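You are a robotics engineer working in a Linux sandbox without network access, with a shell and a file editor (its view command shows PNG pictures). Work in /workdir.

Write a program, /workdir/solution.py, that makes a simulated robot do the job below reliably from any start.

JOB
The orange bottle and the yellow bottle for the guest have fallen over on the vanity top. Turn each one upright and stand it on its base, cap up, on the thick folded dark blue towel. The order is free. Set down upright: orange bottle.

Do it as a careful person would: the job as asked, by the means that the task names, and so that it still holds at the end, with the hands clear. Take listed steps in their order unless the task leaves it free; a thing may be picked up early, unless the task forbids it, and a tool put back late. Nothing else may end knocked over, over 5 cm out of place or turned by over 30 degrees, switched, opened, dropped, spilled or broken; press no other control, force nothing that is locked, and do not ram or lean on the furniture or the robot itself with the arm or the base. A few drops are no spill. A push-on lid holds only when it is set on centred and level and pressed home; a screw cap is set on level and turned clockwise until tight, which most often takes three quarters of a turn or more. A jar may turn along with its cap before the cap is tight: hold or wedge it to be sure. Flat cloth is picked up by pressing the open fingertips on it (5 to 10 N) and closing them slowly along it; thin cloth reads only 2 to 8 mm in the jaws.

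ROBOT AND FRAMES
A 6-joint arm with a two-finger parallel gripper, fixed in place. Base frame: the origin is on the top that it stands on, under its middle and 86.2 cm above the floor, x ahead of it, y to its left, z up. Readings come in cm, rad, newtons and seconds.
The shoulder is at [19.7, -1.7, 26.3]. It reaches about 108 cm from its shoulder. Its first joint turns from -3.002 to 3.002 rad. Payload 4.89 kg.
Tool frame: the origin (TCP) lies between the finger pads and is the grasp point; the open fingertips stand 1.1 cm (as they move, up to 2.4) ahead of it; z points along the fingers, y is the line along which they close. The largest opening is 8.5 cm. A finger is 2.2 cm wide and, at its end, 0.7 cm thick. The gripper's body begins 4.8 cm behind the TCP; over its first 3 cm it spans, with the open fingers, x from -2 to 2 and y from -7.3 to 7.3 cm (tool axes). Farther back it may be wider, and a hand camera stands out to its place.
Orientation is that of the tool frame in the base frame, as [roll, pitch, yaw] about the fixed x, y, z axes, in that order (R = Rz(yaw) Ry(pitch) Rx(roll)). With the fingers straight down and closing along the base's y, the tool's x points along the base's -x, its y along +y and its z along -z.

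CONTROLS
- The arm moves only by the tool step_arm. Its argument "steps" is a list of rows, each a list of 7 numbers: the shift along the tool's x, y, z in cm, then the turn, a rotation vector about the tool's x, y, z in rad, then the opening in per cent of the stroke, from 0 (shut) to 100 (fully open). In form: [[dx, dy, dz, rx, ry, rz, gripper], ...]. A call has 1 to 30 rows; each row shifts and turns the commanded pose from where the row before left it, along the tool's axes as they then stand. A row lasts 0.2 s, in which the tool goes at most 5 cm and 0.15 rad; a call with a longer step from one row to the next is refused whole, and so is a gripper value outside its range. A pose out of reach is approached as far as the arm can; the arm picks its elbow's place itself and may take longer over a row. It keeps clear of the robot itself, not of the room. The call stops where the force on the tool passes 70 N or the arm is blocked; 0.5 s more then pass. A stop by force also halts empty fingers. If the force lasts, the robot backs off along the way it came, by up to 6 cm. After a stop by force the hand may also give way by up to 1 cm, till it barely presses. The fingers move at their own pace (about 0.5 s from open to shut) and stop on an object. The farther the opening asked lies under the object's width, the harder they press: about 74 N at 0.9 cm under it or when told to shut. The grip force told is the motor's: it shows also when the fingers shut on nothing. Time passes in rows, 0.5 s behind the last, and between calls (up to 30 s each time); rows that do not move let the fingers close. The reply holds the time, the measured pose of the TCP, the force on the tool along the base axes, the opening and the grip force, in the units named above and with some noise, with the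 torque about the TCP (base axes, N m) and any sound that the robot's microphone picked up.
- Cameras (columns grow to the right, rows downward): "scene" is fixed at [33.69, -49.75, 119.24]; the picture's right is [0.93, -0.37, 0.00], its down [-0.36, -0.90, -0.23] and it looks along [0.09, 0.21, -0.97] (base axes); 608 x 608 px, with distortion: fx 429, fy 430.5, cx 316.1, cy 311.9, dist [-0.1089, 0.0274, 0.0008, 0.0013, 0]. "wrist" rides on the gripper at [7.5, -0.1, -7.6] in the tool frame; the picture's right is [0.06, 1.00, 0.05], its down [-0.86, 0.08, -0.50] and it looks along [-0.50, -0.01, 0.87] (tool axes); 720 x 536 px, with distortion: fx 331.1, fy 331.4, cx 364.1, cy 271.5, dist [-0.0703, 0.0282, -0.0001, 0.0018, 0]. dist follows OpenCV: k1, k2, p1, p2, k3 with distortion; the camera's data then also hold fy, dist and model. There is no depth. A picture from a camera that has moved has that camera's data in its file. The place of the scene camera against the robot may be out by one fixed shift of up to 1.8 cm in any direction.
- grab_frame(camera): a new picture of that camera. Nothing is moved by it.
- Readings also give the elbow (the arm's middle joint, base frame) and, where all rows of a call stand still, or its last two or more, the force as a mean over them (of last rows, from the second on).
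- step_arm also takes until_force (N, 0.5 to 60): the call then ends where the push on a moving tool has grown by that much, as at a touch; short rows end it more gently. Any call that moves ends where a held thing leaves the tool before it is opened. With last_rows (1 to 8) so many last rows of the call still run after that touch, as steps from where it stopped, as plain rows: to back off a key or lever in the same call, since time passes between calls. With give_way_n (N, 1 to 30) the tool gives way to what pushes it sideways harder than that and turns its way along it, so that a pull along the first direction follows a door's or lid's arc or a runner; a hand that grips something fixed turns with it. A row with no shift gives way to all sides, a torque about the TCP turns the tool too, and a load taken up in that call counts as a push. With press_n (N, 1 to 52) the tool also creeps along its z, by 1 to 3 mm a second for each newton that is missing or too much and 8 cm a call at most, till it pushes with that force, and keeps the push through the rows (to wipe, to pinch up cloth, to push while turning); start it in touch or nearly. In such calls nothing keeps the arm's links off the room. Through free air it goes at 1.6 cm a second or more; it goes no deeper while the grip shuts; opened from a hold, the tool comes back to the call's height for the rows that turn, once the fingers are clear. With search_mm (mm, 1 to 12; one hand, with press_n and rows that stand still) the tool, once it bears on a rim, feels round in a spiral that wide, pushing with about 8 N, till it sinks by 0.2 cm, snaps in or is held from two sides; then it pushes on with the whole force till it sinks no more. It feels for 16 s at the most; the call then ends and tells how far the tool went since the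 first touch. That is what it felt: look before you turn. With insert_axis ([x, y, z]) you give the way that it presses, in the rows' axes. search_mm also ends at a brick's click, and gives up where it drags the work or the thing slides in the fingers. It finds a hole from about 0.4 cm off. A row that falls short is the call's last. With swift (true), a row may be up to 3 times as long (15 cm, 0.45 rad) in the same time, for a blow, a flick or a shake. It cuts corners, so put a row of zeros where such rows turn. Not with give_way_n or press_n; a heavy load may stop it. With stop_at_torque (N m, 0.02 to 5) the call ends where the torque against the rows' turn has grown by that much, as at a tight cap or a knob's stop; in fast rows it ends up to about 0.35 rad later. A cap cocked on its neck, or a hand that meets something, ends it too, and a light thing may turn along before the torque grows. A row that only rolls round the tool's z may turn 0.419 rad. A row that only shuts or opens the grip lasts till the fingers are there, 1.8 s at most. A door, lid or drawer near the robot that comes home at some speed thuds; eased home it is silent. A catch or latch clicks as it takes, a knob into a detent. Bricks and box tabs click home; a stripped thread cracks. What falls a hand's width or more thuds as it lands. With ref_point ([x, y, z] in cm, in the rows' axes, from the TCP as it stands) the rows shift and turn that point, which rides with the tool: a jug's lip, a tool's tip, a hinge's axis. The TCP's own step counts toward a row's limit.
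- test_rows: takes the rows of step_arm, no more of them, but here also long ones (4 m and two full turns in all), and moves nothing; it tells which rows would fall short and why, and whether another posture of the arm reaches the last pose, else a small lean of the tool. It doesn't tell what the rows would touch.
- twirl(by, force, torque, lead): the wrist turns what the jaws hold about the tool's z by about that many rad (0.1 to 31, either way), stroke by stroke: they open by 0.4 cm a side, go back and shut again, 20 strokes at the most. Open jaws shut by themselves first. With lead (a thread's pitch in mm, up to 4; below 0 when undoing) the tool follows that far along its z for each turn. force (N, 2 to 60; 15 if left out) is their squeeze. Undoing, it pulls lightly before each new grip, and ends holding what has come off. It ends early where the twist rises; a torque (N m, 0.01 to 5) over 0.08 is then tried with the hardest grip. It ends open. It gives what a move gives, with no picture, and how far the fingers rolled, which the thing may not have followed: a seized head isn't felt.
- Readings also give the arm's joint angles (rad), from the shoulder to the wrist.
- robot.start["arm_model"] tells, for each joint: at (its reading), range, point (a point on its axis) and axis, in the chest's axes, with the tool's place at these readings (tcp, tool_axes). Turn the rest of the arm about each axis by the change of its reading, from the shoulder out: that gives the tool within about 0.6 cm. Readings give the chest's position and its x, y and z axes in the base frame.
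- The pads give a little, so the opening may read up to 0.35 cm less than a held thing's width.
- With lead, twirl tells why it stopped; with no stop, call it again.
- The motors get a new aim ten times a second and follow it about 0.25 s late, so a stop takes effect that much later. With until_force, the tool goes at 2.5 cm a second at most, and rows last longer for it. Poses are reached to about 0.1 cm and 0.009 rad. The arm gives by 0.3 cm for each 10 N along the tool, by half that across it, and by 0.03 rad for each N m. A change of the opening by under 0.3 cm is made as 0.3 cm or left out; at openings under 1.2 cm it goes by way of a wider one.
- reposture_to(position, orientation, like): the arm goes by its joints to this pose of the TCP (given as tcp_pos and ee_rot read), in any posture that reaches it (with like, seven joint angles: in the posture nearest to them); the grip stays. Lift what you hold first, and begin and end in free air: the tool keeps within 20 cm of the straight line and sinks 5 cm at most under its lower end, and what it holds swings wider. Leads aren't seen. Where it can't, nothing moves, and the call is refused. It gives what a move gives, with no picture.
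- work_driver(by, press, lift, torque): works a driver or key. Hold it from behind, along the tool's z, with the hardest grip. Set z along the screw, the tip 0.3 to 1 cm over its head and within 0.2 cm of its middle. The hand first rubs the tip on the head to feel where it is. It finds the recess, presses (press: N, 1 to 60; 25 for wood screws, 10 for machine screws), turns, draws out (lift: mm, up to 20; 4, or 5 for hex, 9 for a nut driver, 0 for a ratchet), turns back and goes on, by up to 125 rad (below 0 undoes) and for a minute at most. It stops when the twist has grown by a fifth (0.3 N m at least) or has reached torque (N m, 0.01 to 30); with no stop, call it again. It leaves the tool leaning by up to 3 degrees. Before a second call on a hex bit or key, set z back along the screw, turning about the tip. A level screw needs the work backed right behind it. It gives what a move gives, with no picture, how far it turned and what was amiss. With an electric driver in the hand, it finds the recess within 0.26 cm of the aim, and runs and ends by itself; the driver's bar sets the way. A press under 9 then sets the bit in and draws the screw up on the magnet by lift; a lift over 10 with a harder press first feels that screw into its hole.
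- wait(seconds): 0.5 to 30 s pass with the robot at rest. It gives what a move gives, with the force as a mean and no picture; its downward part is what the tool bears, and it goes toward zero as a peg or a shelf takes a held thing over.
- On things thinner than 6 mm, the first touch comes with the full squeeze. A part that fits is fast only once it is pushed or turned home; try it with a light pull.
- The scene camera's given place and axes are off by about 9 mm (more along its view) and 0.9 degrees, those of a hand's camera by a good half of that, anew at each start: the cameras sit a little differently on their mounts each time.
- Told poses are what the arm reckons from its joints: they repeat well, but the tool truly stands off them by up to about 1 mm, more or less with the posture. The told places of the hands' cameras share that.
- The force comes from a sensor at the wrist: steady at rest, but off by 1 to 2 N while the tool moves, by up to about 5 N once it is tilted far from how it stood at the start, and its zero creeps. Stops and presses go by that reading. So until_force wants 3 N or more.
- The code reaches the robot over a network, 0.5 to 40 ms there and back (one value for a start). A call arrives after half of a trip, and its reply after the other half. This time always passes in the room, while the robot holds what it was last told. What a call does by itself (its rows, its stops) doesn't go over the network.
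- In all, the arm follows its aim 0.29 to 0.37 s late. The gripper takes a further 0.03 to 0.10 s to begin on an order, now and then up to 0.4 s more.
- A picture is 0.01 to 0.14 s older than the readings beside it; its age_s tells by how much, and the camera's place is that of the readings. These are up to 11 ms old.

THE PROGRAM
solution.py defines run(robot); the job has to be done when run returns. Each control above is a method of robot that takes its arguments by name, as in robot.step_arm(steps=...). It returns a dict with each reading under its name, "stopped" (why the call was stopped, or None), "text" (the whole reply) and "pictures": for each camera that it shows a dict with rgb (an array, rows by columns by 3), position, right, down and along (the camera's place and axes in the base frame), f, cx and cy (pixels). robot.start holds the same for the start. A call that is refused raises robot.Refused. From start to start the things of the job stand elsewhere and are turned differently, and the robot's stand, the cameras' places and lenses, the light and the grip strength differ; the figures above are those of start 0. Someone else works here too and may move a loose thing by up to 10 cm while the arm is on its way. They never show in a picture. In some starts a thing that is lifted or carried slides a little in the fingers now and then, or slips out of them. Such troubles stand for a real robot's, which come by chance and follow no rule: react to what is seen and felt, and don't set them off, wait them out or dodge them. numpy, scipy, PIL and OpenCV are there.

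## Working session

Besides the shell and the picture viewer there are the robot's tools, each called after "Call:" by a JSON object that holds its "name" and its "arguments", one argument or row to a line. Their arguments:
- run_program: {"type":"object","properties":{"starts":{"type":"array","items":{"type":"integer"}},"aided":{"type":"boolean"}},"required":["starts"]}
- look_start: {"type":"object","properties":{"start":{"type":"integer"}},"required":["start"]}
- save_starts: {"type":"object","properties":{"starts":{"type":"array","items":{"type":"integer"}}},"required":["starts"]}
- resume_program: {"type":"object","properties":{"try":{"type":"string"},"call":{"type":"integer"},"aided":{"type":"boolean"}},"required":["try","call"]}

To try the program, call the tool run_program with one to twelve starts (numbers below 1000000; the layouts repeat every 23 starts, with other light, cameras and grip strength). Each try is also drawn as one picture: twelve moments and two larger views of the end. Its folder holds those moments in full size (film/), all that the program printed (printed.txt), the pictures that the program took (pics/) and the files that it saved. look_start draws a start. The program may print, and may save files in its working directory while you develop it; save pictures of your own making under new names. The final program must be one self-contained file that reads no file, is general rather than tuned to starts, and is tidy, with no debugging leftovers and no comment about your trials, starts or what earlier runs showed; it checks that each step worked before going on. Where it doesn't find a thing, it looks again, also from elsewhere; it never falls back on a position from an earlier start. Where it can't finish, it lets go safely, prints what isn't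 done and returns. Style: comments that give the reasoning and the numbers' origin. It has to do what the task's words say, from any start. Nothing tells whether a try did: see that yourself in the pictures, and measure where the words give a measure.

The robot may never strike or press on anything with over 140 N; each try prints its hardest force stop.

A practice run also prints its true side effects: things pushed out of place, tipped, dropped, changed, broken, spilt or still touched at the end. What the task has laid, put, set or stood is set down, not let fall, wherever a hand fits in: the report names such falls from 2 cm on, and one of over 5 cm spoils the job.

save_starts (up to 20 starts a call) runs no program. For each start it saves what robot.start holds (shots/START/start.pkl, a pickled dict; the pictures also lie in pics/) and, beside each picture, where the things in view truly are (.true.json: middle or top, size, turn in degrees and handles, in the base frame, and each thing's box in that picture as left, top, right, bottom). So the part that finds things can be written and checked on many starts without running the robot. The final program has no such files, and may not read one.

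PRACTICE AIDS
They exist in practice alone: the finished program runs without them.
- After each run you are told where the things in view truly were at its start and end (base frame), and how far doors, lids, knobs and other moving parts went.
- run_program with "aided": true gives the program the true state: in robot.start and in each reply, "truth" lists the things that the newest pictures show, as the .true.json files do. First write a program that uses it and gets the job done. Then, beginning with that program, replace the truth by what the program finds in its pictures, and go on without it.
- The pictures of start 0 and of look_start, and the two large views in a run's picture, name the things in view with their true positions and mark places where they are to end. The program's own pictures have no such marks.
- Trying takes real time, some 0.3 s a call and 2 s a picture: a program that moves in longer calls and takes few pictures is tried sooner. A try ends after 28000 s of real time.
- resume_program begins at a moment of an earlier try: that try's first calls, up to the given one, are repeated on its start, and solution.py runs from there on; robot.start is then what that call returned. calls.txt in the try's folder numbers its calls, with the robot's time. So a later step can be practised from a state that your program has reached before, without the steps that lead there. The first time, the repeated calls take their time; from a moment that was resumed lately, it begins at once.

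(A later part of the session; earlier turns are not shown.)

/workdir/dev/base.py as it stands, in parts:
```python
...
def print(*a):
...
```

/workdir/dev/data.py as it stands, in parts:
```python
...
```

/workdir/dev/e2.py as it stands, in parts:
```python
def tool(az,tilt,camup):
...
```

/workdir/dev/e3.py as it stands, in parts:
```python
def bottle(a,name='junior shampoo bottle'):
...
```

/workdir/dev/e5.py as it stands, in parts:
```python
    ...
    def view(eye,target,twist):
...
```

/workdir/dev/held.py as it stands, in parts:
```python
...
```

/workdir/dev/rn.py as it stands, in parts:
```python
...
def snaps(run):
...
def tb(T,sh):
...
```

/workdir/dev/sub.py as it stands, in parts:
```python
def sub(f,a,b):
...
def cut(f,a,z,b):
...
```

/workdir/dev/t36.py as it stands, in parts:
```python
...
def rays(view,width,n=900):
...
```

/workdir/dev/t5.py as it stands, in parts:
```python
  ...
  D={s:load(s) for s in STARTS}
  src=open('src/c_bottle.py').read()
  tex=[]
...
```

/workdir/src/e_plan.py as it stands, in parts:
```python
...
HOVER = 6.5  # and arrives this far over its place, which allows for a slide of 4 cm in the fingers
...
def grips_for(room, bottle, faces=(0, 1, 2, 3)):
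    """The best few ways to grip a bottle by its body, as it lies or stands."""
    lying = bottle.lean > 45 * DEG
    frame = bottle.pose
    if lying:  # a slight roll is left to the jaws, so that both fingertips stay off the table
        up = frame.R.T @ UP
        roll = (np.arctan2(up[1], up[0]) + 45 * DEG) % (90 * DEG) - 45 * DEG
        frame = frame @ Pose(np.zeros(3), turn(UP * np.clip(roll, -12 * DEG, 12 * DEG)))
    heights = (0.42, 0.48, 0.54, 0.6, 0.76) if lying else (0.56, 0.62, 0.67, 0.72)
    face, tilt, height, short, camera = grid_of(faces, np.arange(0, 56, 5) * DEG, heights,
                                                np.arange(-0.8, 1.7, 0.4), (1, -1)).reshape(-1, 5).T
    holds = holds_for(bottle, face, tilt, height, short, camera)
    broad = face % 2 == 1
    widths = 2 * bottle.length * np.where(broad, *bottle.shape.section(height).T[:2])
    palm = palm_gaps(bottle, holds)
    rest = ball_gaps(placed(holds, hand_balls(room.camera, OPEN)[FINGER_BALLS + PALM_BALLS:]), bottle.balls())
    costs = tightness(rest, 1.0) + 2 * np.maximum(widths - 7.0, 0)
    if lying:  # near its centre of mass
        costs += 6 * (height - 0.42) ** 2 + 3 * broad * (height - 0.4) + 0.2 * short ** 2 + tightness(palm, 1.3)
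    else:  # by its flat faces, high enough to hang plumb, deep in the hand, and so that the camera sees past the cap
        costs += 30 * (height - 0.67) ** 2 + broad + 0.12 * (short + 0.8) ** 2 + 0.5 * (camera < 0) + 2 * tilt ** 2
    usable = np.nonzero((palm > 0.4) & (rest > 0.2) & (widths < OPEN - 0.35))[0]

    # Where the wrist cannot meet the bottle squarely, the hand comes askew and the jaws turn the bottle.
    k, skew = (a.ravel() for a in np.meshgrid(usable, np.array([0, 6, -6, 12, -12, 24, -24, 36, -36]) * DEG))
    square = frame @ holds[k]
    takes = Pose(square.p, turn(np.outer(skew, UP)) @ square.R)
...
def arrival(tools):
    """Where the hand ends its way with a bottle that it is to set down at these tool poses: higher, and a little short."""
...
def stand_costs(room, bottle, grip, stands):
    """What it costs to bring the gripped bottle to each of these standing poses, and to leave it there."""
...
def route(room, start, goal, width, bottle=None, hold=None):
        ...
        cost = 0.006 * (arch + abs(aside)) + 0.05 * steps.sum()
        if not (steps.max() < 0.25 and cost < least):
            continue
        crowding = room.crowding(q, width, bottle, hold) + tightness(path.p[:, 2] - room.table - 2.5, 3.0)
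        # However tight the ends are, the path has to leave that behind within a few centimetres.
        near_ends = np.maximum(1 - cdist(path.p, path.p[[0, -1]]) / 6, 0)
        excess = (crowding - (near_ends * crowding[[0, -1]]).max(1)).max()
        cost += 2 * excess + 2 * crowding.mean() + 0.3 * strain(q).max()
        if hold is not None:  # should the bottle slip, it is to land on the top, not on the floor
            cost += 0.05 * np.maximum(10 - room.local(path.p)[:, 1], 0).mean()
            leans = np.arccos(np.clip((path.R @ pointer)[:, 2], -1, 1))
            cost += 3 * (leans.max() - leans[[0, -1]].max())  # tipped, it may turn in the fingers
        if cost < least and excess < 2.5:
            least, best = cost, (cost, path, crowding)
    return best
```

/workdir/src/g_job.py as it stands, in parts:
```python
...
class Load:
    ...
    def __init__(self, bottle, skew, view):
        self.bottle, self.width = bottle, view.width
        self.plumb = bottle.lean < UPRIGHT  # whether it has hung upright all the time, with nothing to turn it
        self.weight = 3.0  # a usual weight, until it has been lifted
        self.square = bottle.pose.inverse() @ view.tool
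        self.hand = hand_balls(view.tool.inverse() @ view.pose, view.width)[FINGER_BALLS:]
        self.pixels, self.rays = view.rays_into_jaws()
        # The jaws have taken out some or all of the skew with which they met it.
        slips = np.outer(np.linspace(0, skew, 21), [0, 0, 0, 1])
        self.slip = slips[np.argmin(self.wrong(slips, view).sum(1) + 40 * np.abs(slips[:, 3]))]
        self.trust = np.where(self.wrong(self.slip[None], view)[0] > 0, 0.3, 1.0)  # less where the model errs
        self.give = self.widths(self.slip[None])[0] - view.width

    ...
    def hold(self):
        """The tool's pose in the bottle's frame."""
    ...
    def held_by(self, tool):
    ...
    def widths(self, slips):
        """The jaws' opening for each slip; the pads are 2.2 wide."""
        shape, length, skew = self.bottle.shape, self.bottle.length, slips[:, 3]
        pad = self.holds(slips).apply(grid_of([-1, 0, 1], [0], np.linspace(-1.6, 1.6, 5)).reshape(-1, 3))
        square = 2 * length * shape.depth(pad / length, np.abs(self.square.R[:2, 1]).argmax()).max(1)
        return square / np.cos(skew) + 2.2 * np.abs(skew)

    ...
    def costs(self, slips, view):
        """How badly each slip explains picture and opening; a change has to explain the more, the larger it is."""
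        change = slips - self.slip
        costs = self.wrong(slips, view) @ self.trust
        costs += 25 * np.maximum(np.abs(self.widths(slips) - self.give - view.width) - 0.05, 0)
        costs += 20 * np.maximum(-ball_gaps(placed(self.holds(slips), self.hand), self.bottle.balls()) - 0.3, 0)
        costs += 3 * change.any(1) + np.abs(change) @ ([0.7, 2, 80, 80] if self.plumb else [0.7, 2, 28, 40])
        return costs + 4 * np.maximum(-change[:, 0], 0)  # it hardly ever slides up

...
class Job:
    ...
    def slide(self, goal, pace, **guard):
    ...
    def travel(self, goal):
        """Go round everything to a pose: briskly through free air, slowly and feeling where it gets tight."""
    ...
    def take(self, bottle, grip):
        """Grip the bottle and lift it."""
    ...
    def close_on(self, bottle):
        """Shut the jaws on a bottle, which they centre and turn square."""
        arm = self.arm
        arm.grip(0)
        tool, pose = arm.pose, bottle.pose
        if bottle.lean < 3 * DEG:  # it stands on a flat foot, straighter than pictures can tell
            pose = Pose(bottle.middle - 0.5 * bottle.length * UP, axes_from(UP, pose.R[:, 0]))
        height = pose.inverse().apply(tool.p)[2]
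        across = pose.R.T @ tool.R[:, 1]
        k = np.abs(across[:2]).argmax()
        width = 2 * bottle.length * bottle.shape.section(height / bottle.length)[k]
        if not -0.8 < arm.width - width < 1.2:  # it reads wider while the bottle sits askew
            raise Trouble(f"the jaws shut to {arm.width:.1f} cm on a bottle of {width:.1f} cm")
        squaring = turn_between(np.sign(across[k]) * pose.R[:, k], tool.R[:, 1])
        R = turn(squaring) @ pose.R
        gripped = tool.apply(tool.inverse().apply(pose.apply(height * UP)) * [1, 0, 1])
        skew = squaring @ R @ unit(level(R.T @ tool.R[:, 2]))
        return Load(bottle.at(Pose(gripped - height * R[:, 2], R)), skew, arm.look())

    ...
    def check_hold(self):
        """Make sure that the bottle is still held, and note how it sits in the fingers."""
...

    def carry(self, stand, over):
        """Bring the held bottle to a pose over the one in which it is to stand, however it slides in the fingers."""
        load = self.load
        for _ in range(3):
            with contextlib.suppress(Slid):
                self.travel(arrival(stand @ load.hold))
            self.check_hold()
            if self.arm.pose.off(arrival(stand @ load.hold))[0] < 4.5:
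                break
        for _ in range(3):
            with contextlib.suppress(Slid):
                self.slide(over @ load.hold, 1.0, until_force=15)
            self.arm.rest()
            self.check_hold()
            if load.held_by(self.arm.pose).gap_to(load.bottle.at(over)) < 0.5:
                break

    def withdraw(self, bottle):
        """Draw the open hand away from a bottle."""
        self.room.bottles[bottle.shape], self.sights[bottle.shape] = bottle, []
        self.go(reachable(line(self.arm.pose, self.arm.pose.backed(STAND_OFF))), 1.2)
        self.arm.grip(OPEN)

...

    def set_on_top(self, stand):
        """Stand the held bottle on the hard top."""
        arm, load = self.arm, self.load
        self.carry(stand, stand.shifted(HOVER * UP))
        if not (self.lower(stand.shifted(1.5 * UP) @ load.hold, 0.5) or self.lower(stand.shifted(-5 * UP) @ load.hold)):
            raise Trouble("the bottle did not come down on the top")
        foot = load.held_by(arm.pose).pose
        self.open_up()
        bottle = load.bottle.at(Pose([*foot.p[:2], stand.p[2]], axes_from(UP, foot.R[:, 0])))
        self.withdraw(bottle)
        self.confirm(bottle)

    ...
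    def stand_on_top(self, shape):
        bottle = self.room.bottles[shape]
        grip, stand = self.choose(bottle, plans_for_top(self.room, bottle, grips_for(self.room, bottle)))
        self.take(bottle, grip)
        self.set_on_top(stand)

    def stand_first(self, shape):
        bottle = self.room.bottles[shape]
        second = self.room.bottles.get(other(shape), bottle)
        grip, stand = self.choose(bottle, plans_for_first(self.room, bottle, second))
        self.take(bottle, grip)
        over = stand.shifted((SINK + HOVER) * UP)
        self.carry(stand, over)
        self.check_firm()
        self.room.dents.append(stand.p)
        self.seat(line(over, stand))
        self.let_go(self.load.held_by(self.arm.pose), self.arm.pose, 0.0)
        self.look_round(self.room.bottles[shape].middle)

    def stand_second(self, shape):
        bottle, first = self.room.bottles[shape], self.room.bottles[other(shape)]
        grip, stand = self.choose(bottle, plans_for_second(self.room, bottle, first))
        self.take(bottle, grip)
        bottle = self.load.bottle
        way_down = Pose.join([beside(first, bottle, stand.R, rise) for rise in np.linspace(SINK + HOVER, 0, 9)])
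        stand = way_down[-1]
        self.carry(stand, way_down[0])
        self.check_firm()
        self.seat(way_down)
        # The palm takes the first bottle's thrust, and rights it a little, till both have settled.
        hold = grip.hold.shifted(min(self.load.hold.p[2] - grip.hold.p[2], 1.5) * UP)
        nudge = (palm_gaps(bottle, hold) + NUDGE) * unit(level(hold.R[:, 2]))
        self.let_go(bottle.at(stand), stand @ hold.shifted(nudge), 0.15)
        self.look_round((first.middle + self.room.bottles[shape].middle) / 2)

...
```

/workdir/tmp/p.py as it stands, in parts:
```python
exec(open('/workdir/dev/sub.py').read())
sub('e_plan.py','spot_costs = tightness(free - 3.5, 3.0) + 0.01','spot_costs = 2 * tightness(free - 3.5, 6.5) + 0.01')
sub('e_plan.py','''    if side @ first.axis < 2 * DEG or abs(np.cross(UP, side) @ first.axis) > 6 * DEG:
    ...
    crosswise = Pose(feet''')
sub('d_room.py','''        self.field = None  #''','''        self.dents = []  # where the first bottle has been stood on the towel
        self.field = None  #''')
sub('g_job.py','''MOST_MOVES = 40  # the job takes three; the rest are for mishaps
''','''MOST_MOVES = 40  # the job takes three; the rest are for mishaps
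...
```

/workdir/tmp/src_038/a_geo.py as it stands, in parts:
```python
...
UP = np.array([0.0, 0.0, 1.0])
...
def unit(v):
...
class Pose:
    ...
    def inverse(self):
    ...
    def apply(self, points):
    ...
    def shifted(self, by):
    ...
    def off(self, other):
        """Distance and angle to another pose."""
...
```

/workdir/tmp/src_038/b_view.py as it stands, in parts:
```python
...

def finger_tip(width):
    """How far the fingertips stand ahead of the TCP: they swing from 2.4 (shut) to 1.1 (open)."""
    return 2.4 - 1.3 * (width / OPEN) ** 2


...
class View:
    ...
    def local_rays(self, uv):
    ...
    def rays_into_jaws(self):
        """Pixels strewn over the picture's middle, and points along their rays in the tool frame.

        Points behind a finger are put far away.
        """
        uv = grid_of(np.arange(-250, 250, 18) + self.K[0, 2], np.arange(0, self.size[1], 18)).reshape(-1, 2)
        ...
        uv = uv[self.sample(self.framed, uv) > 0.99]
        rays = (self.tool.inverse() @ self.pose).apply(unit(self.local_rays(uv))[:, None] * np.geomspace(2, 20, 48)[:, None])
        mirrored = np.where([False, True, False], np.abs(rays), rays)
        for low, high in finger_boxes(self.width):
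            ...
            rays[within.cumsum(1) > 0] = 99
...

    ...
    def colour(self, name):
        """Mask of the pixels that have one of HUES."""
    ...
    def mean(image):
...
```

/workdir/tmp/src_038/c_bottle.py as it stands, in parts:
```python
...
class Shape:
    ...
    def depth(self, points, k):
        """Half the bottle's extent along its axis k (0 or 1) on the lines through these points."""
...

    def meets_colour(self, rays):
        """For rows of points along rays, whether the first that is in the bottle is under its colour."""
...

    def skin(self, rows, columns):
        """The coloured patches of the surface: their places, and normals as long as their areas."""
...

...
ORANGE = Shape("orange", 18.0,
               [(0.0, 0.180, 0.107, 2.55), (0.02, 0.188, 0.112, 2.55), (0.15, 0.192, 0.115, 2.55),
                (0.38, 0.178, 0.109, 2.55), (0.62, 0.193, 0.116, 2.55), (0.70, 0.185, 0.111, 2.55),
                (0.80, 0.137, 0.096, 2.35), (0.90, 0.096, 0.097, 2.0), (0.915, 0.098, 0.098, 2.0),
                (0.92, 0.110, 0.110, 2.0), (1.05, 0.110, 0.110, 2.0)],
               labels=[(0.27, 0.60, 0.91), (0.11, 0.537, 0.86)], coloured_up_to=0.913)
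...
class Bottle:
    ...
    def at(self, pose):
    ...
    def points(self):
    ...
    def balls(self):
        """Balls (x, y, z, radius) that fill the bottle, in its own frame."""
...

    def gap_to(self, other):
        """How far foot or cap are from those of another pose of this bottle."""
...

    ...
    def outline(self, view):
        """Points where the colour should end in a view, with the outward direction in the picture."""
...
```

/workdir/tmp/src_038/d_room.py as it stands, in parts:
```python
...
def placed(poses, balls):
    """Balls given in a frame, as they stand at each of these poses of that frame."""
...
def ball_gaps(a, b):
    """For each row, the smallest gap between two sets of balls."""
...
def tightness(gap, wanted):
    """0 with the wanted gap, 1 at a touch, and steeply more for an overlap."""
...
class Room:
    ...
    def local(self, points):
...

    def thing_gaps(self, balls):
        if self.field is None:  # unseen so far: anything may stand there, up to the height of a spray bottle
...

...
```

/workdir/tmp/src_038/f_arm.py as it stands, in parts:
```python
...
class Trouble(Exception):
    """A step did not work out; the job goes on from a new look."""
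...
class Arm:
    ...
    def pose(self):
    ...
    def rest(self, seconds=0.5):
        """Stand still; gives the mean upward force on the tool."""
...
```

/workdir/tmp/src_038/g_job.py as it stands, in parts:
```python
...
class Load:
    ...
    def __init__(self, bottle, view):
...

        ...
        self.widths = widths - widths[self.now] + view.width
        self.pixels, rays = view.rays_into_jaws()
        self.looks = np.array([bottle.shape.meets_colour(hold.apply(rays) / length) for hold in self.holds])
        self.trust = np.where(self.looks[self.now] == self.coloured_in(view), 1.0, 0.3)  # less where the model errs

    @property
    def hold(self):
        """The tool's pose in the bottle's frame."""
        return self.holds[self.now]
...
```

```bash
cd /workdir; cat > /tmp/a.py <<'EOF'
exec(open('dev/rn.py').read())
get,n=snaps('039_start18')
for k in (13,15):
    v=get(k);b=tb(v.T,ORANGE);pl,uv,d,_=b.outline(v);o=np.argsort(d)[:8];print(np.c_[uv[o],d[o]].round(1).tolist());print((v.tool.inverse()@v.pose).p, b.pose.inverse().apply(v.pose.p))
EOF
python /tmp/a.py; cat dev/t53.py | head -40
```

```text
[[314.7, 325.9, 1.9], [361.2, 323.5, 1.9], [268.9, 322.8, 1.9], [406.7, 315.8, 1.9], [226.0, 314.4, 1.9], [449.1, 303.3, 2.0], [187.5, 301.4, 2.0], [487.0, 286.6, 2.0]]
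[ 8.27  0.31 -6.95] [ 0.4  -2.8  18.27]
[[330.1, 317.4, 1.9], [377.1, 315.3, 1.9], [283.8, 314.0, 1.9], [422.6, 308.0, 1.9], [240.1, 305.5, 1.9], [464.8, 295.9, 2.0], [200.7, 292.3, 2.0], [502.3, 279.8, 2.0]]
[ 8.27  0.33 -6.93] [ 0.29 -2.85 18.23]
# builds tmp/holds2.pkl : per grip: pre-grip pose (truth, best roll), and per snap the true pose
exec(open('/workdir/dev/held.py').read())
out=[]
for e in episodes([r for r in sorted(x.split('/')[-1] for x in glob.glob('/workdir/runs/0*')) if r[:3]>='032']):
    get,_=snaps(e['run']);sh=e['shape']
    def ok(v):
        l=v.T.get(NAMES[sh.colour]+' flip lid');t=tb(v.T,sh)
        return t is not None and abs(t.lean/DEG-v.T[NAMES[sh.colour]]['tilt'])<2 and abs(np.linalg.norm(np.array(l['centre'])-t.middle)/t.length-.527)<.015
    vp,v0=get(e['first']-1),get(e['first'])
    if not ok(v0): continue
    def B(v,r): t=tb(v.T,sh);return Bottle(sh,Pose(t.middle-.5*e['L']*t.axis,t.pose.R@turn([0,0,r])),e['L'])
    if not ok(vp): vp=v0
    roll=max((0,np.pi),key=lambda r:B(vp,r).overlap([vp])+B(v0,r).overlap([v0]))
    item=lambda k,v:(k,np.array(B(v,roll).pose.p),np.array(B(v,roll).pose.R))
    its=[item(e['first'],v0)]
    for k in e['later']:
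        v=get(k)
        if v.rd['finger_force']<10 or v.rd['gripper_width']<2: break
        if ok(v): its.append(item(k,v))
    out.append(dict(run=e['run'],c=sh.colour,L=e['L'],hd=e['hd'],pre=item(0,vp),its=its,lying=B(v0,0).lean>.8))
pickle.dump(out,open('/workdir/tmp/holds2.pkl','wb'));print(len(out),sum(o['lying'] for o in out),sum(len(o['its']) for o in out))
```

```bash
cd /workdir && cat > /tmp/e1.py <<'EOF'
exec(open('/workdir/dev/sub.py').read())
cut('c_bottle.py','    def meets_colour','    def skin','''    def cells_at(self, points):
        index = np.moveaxis((points - self.BOX[0]) / self.CELL + 0.5, -1, 0).astype(int)
        return self.cells.ravel()[np.ravel_multi_index(index, self.cells.shape, mode="clip")]

    def meets_colour(self, rays):
        """For rows of points along rays, whether the first that is in the bottle is under its colour."""
        cells = self.cells_at(rays)
        return cells[np.arange(len(cells)), (cells > 0).argmax(1)] == 2

''')
sub('b_view.py',"        rays = (self.tool.inverse() @ self.pose).apply(unit(self.local_rays(uv))[:, None] * np.geomspace(2, 20, 48)[:, None])\n",
"        depths = np.geomspace(NEAREST, 19, 48)\n        rays = (self.tool.inverse() @ self.pose).apply(self.local_rays(uv)[:, None] * depths[:, None])\n")
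sub('b_view.py',"def finger_tip(width):","NEAREST = 2.0  # the hand camera shows nothing that is nearer\n\n\ndef finger_tip(width):")
sub('g_job.py',"""        self.pixels, self.rays = view.rays_into_jaws()
        # The jaws have taken out some or all of the skew with which they met it.
        slips = np.outer(np.linspace(0, skew, 21), [0, 0, 0, 1])
""","""        pixels, rays = view.rays_into_jaws()
        shown = bottle.shape.cells_at(self.square.apply(rays[:, 0]) / bottle.length) == 0
        self.pixels, self.rays = pixels[shown], rays[shown]
        # On its flat faces the jaws turn it square; on its edges they may leave some of the skew with which they met it.
        self.flat = abs(self.square.R[1, 1]) > 0.5
        slips = np.outer(np.linspace(0, 0 if self.flat else skew, 21), [0, 0, 0, 1])
""")
sub('g_job.py',"shape.depth(pad / length, np.abs(self.square.R[:2, 1]).argmax())","shape.depth(pad / length, int(self.flat))")
sub('g_job.py',"np.abs(change) @ ([0.7, 2, 80, 80] if self.plumb else [0.7, 2, 28, 40])","np.abs(change) @ [0.7, 2, 80 if self.plumb else 28, 300 if self.flat else 60]")
sub('e_plan.py',"""    costs = tightness(rest, 1.0) + 2 * np.maximum(widths - 7.0, 0)
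""","""    lens = ball_gaps(placed(holds, np.array([[*room.camera.p, 0]])), bottle.balls())
    costs = tightness(rest, 1.0) + tightness(lens, NEAREST + 1.5) + 2 * np.maximum(widths - 7.0, 0)
""")
sub('e_plan.py',"""        if hold is not None:  # should the bottle slip, it is to land on the top, not on the floor
            cost += 0.05 * np.maximum(10 - room.local(path.p)[:, 1], 0).mean()
""","""        if hold is not None:  # should the bottle slip, it is to land on the bare top, not on the floor or on a thing
            cost += 0.05 * np.maximum(10 - room.local(path.p)[:, 1], 0).mean()
            caps = placed(path @ hold.inverse(), bottle.balls())[:, -1]
            cost += 0.3 * np.clip(3 - room.within_bare(caps), 0, 5).mean()
""")
sub('d_room.py',"    def thing_gaps(self, balls):",'''    def within_bare(self, points):
        """How far these points are inside the bare top, seen from above."""
        return (self.bare[:, 3] - cdist(points[:, :2], self.bare[:, :2])).max(1, initial=-np.inf)

    def thing_gaps(self, balls):''')
EOF
python /tmp/e1.py; ./build.sh dev; python dev/t53.py; (python dev/t52.py l > tmp/t52l.txt; python dev/t52.py s > tmp/t52s.txt) & sleep 500; cat tmp/t52l.txt tmp/t52s.txt
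```

```text
232 101 942
032_start13 32 tilt19.8 h0.728 s0.03 cam-1 (-0,-0,0.0) (-0,-0,1.6)
033_start0 66 tilt0.2 h0.668 s-0.39 cam+1 (0,-1,-0.0) (-0,-0,0.8) (5,-2,0.3)
033_start13 35 tilt9.8 h0.667 s-0.88 cam+1 (0,-1,-0.1) (-0,-0,-0.7) (-0,-0,-0.7) (-3,-0,-1.2)
034_start13 38 tilt19.8 h0.675 s0.06 cam-1 (-0,0,0.0) (0,-0,1.5)
034_start6 121 tilt45.2 h0.672 s0.42 cam+1 (-0,-0,-0.0) (-2,-0,3.1)
034_start6 128 tilt44.9 h0.667 s0.36 cam+1 (-0,1,0.0) (0,-0,1.6)
034_start7 84 tilt24.9 h0.670 s-0.26 cam+1 (0,0,-0.0) (-1,0,-0.0) (-15,0,0.5) (-16,0,0.5)
036_start16 24 tilt24.1 h0.667 s0.46 cam+1 (-0,0,-0.0) (-1,1,0.3) (-21,0,1.0) (-21,1,1.1)
036_start16 36 tilt20.1 h0.667 s-0.38 cam+1 (0,0,0.0) (0,0,-2.8) (0,0,-2.8) (0,0,-2.8)
036_start7 37 tilt24.7 h0.670 s-0.38 cam+1 (-0,1,-0.0) (-1,1,-0.0) (-12,0,0.4) (-12,-0,0.5)
037_start2 55 tilt4.9 h0.659 s-0.84 cam+1 (-0,-0,0.0) (-0,-0,0.4) (1,-3,1.6) (1,-2,1.6)
038_start6 99 tilt9.8 h0.668 s-0.68 cam+1 (-0,1,0.0) (-0,-1,1.2)
039_start8 95 tilt10.0 h0.663 s-0.72 cam+1 (-0,3,-0.0) (1,0,-1.4)
039_start8 102 tilt9.6 h0.671 s-0.72 cam+1 (-0,-0,0.0) (0,-0,1.1) (0,-0,1.1) (0,-1,1.1)
131 mean [1.11 0.5  0.28 0.26] p90 [2.6  1.1  0.82 0.52] 309smultiprocessing.pool.RemoteTraceback: 
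"""
Traceback (most recent call last):
  File "/workdir/dev/t52.py", line 17, in one
    j=Job.__new__(Job);j.arm=FA(v);L=j.close_on(Bottle(sh,Pose(*e['pre'][1:]),e['L']))
                                     ~~~~~~~~~~^^^^^^^^^^^^^^^^^^^^^^^^^^^^^^^^^^^^^^^
  File "<string>", line 271, in close_on
Trouble: the jaws shut to 7.0 cm on a bottle of 5.6 cm
"""

The above exception was the direct cause of the following exception:

Traceback (most recent call last):
  File "/workdir/dev/t52.py", line 23, in <module>
    t0=time.time();R=Pool(2).map(one,D,1)
                     ~~~~~~~~~~~^^^^^^^^^
Trouble: the jaws shut to 7.0 cm on a bottle of 5.6 cm
```

```bash
cd /workdir && grep -h 'choose cost' runs/03[2-9]*/log.txt | grep -c . ; grep 'choose cost' runs/03[2-9]*/log.txt | grep 'h0.760' | sed 's/.log.txt//; s/runs.//' | cut -c1-90 | tr -s ' '; grep -h -o 'y(.* L [0-9.]*$' runs/0[23]*/log.txt | awk '{print $NF}' | sort -n | uniq | tr '\n' ' '; grep -h -B1 'close_on.* y(.*lean [89]' runs/03[2-9]*/log.txt | grep close_on | cut -c1-150 | tr -s ' '
```

```text
251
033_start11: 257.9 choose cost 4.19 tilt30.0 h0.760 s0.40 cam-1 w 7.83 uv [-19.25 -1. ] 
034_start13: 285.1 choose cost 3.03 tilt10.0 h0.760 s0.00 cam+1 w 7.31 uv [ 1.5 16.5] yaw 
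034_start13: 343.4 choose cost 2.63 tilt10.0 h0.760 s0.00 cam+1 w 7.31 uv [ 4. 16.75] ya
039_start8: 93.4 choose cost 2.45 tilt40.0 h0.760 s0.40 cam+1 w 5.71 uv [20.52 -7.87] yaw
039_start8: 134.5 choose cost 2.49 tilt40.0 h0.760 s0.40 cam+1 w 5.74 uv [20.81 -8.34] yaw
039_start8: 169.4 choose cost 2.56 tilt40.0 h0.760 s0.40 cam+1 w 5.74 uv [20.85 -8.5 ] yaw
039_start8: 204.8 choose cost 2.59 tilt40.0 h0.760 s0.40 cam-1 w 5.74 uv [20.86 -8.71] yaw
17.3 17.7 18.1 18.5 19.0 19.1 19.9 20.0 20.1 20.2 20.3 20.4 20.5 20.7 21.5 21.6 22.0 22.6  425.1 close_on 22 tilt50.0 h0.483 s1.64 cam-1 y(27,-33,4) lean 93.5 L 19.7 | err(-0.0,-0.1,0.4) ax(0.6,0.2) yaw-1 true93 L 19.9
 308.1 close_on 16 tilt40.7 h0.420 s0.10 cam-1 y(98,9,2) lean 92.0 L 20.0 | err(-0.1,0.2,0.3) ax(-5.3,-1.9) yaw-2 true90 L 20.5
 252.6 close_on 50 tilt13.2 h0.720 s1.19 cam+1 y(42,8,12) lean 9.9 L 20.1 | err(-0.1,0.1,0.2) ax(-0.4,-2.0) yaw-11 true(-2.4,11.5) L 20.2
 328.6 close_on 63 tilt10.7 h0.421 s0.11 cam+1 y(32,-41,2) lean 90.5 L 19.0 | err(0.0,-0.0,0.2) ax(-0.3,-0.5) yaw-3 true90 L 19.1
 592.6 close_on 51 tilt-0.6 h0.423 s0.47 cam+1 y(45,-37,2) lean 90.4 L 19.1 | err(0.0,0.1,0.1) ax(-0.2,1.4) yaw-3 true89 L 19.1
 632.4 close_on 62 tilt0.1 h0.419 s-0.05 cam+1 y(45,-39,2) lean 90.4 L 19.0 | err(-0.1,0.0,0.1) ax(-0.1,4.8) yaw2 true86 L 19.1
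 864.7 close_on 60 tilt9.8 h0.421 s0.38 cam+1 y(49,-41,2) lean 90.4 L 18.9 | err(-0.0,0.0,0.2) ax(-0.0,-0.4) yaw2 true90 L 19.1
 906.7 close_on 65 tilt20.2 h0.419 s0.42 cam+1 y(49,-42,2) lean 90.5 L 18.8 | err(0.0,0.1,0.2) ax(-0.3,-0.5) yaw2 true90 L 19.1
 299.8 close_on 22 tilt10.3 h0.763 s-0.04 cam+1 y(56,2,4) lean 97.9 L 20.4 | err(0.0,-0.1,0.2) ax(-0.7,10.1) yaw6 true88 L 20.5
 356.4 close_on 20 tilt9.9 h0.761 s-0.03 cam+1 y(56,3,4) lean 98.3 L 20.4 | err(0.0,-0.1,0.2) ax(-0.7,10.5) yaw5 true88 L 20.5
 689.3 close_on 17 tilt38.8 h0.427 s0.91 cam-1 y(57,-31,2) lean 91.5 L 18.3 | err(-0.2,0.0,0.3) ax(-5.7,-1.5) yaw1 true90 L 18.5
 630.3 close_on (2s) tilt10.1 h0.666 s-0.38 cam+1 y(37,3,12) lean 9.5 L 20.1 | err(-0.1,-0.0,0.2) ax(-0.3,-0.2) yaw0 true(7.4,-6.1) L 20.2
 211.9 close_on (2s) tilt-0.0 h0.669 s-0.42 cam+1 y(43,5,12) lean 9.1 L 20.1 | err(-0.2,0.1,0.2) ax(-0.6,-0.4) yaw0 true(7.0,-6.0) L 20.3
 927.3 close_on tilt30.8 h0.479 s0.43 cam+1 y(33,15,3) lean 96.3 L 20.1 | err(-0.1,-0.1,0.2) ax(0.2,-0.1) yaw8 true96 L 20.3
```

```bash
cd /workdir && cat > /tmp/e1.py <<'EOF'
exec(open('/workdir/dev/sub.py').read())
sub('c_bottle.py',"    def gap_to(self, other):",'''    def widths(self, heights):
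        """Its width and its thickness between pads at these heights; a pad reaches about 1.3 to either side."""
        pads = np.add.outer([-1.3, 0, 1.3], heights) / self.length
        return 2 * self.length * self.shape.section(np.clip(pads, 0, self.shape.top)).max(0).T[:2]

    def gap_to(self, other):''')
sub('e_plan.py',"    heights = (0.42, 0.48, 0.54, 0.6, 0.76) if lying else (0.56, 0.62, 0.67, 0.72)\n",
"    # A lying bottle that is too wide for the jaws is taken by its neck.\n    heights = (0.42, 0.48, 0.54, 0.6, 0.68, 0.92) if lying else (0.56, 0.62, 0.67, 0.72)\n")
sub('e_plan.py',"2 * bottle.length * np.where(broad, *bottle.shape.section(height).T[:2])","np.where(broad, *bottle.widths(height * bottle.length))")
sub('e_plan.py',"costs += 6 * (height - 0.42) ** 2 + 3 * broad","costs += 12 * (height - 0.42) ** 2 + 3 * broad")
sub('g_job.py',"2 * bottle.length * bottle.shape.section(height / bottle.length)[k]","bottle.widths(height)[k]")
cut('g_job.py',"    def carry(self, stand, over):","    def withdraw(",'''    def carry(self, grip, stand, over):
        """Bring the held bottle to a pose over the one in which it is to stand, however it slides in the fingers."""
        load = self.load
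        allowed = max(stand_costs(self.room, load.bottle, grip, stand)[0] + 0.5, 1.0)

        def check_room():
            if stand_costs(self.room, load.bottle, load, stand)[0] > allowed:
                raise Trouble("as the bottle now sits in the fingers, the arm has no room to set it down")

        for _ in range(3):
            check_room()
            with contextlib.suppress(Slid):
                self.travel(arrival(stand @ load.hold))
            self.check_hold()
            if self.arm.pose.off(arrival(stand @ load.hold))[0] < 4.5:
                break
        for _ in range(3):
            check_room()
            with contextlib.suppress(Slid):
                self.slide(over @ load.hold, 1.0, until_force=15)
            self.arm.rest()
            self.check_hold()
            if load.held_by(self.arm.pose).gap_to(load.bottle.at(over)) < 0.5:
                break

''')
sub('g_job.py',"    def set_on_top(self, stand):","    def set_on_top(self, grip, stand):")
sub('g_job.py',"self.carry(stand, stand.shifted(HOVER * UP))","self.carry(grip, stand, stand.shifted(HOVER * UP))")
sub('g_job.py',"        self.take(bottle, grip)\n        self.set_on_top(stand)","        self.take(bottle, grip)\n        self.set_on_top(grip, stand)")
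sub('g_job.py',"                    self.set_on_top(stand)","                    self.set_on_top(grip, stand)")
sub('g_job.py',"self.carry(stand, over)","self.carry(grip, stand, over)")
sub('g_job.py',"self.carry(stand, way_down[0])","self.carry(grip, stand, way_down[0])")
EOF
python /tmp/e1.py; ./build.sh dev; python dev/t52.py l
```

```text
033_start0 13 tilt9.7 h0.423 s0.09 cam+1 (0,0,0.0) (-6,-0,0.0) (-6,0,0.1) (-6,-0,0.1)
034_start7 66 tilt29.8 h0.423 s0.91 cam-1 (0,-2,0.0) (-5,-1,-0.0)
034_start7 73 tilt39.9 h0.424 s0.94 cam+1 (-0,0,0.1) (-0,0,0.1) (3,-1,-0.2) (-1,1,3.3)
036_start7 13 tilt21.3 h0.418 s0.51 cam+1 (-0,0,-0.0) (-0,0,0.1) (24,0,0.0) (24,0,0.1)
037_start2 27 tilt19.9 h0.425 s0.03 cam+1 (1,-0,0.1) (0,-0,-0.0) (4,-0,0.1) (5,-0,0.0)
037_start20 13 tilt19.7 h0.423 s0.38 cam+1 (0,-1,-0.0) (-0,-1,0.0) (5,-1,0.5) (5,-1,0.5)
037_start21 13 tilt12.1 h0.421 s0.13 cam+1 (0,0,0.0) (-0,-1,-0.0) (-6,-0,0.2) (-6,-1,0.1)
038_start6 20 tilt20.4 h0.421 s0.58 cam+1 (-0,0,0.0) (-2,0,0.1) (-6,1,0.2) (-5,0,0.2)
101 mean [1.26 0.47 0.15 0.18] p90 [3.48 1.2  0.28 0.34] 184s
```

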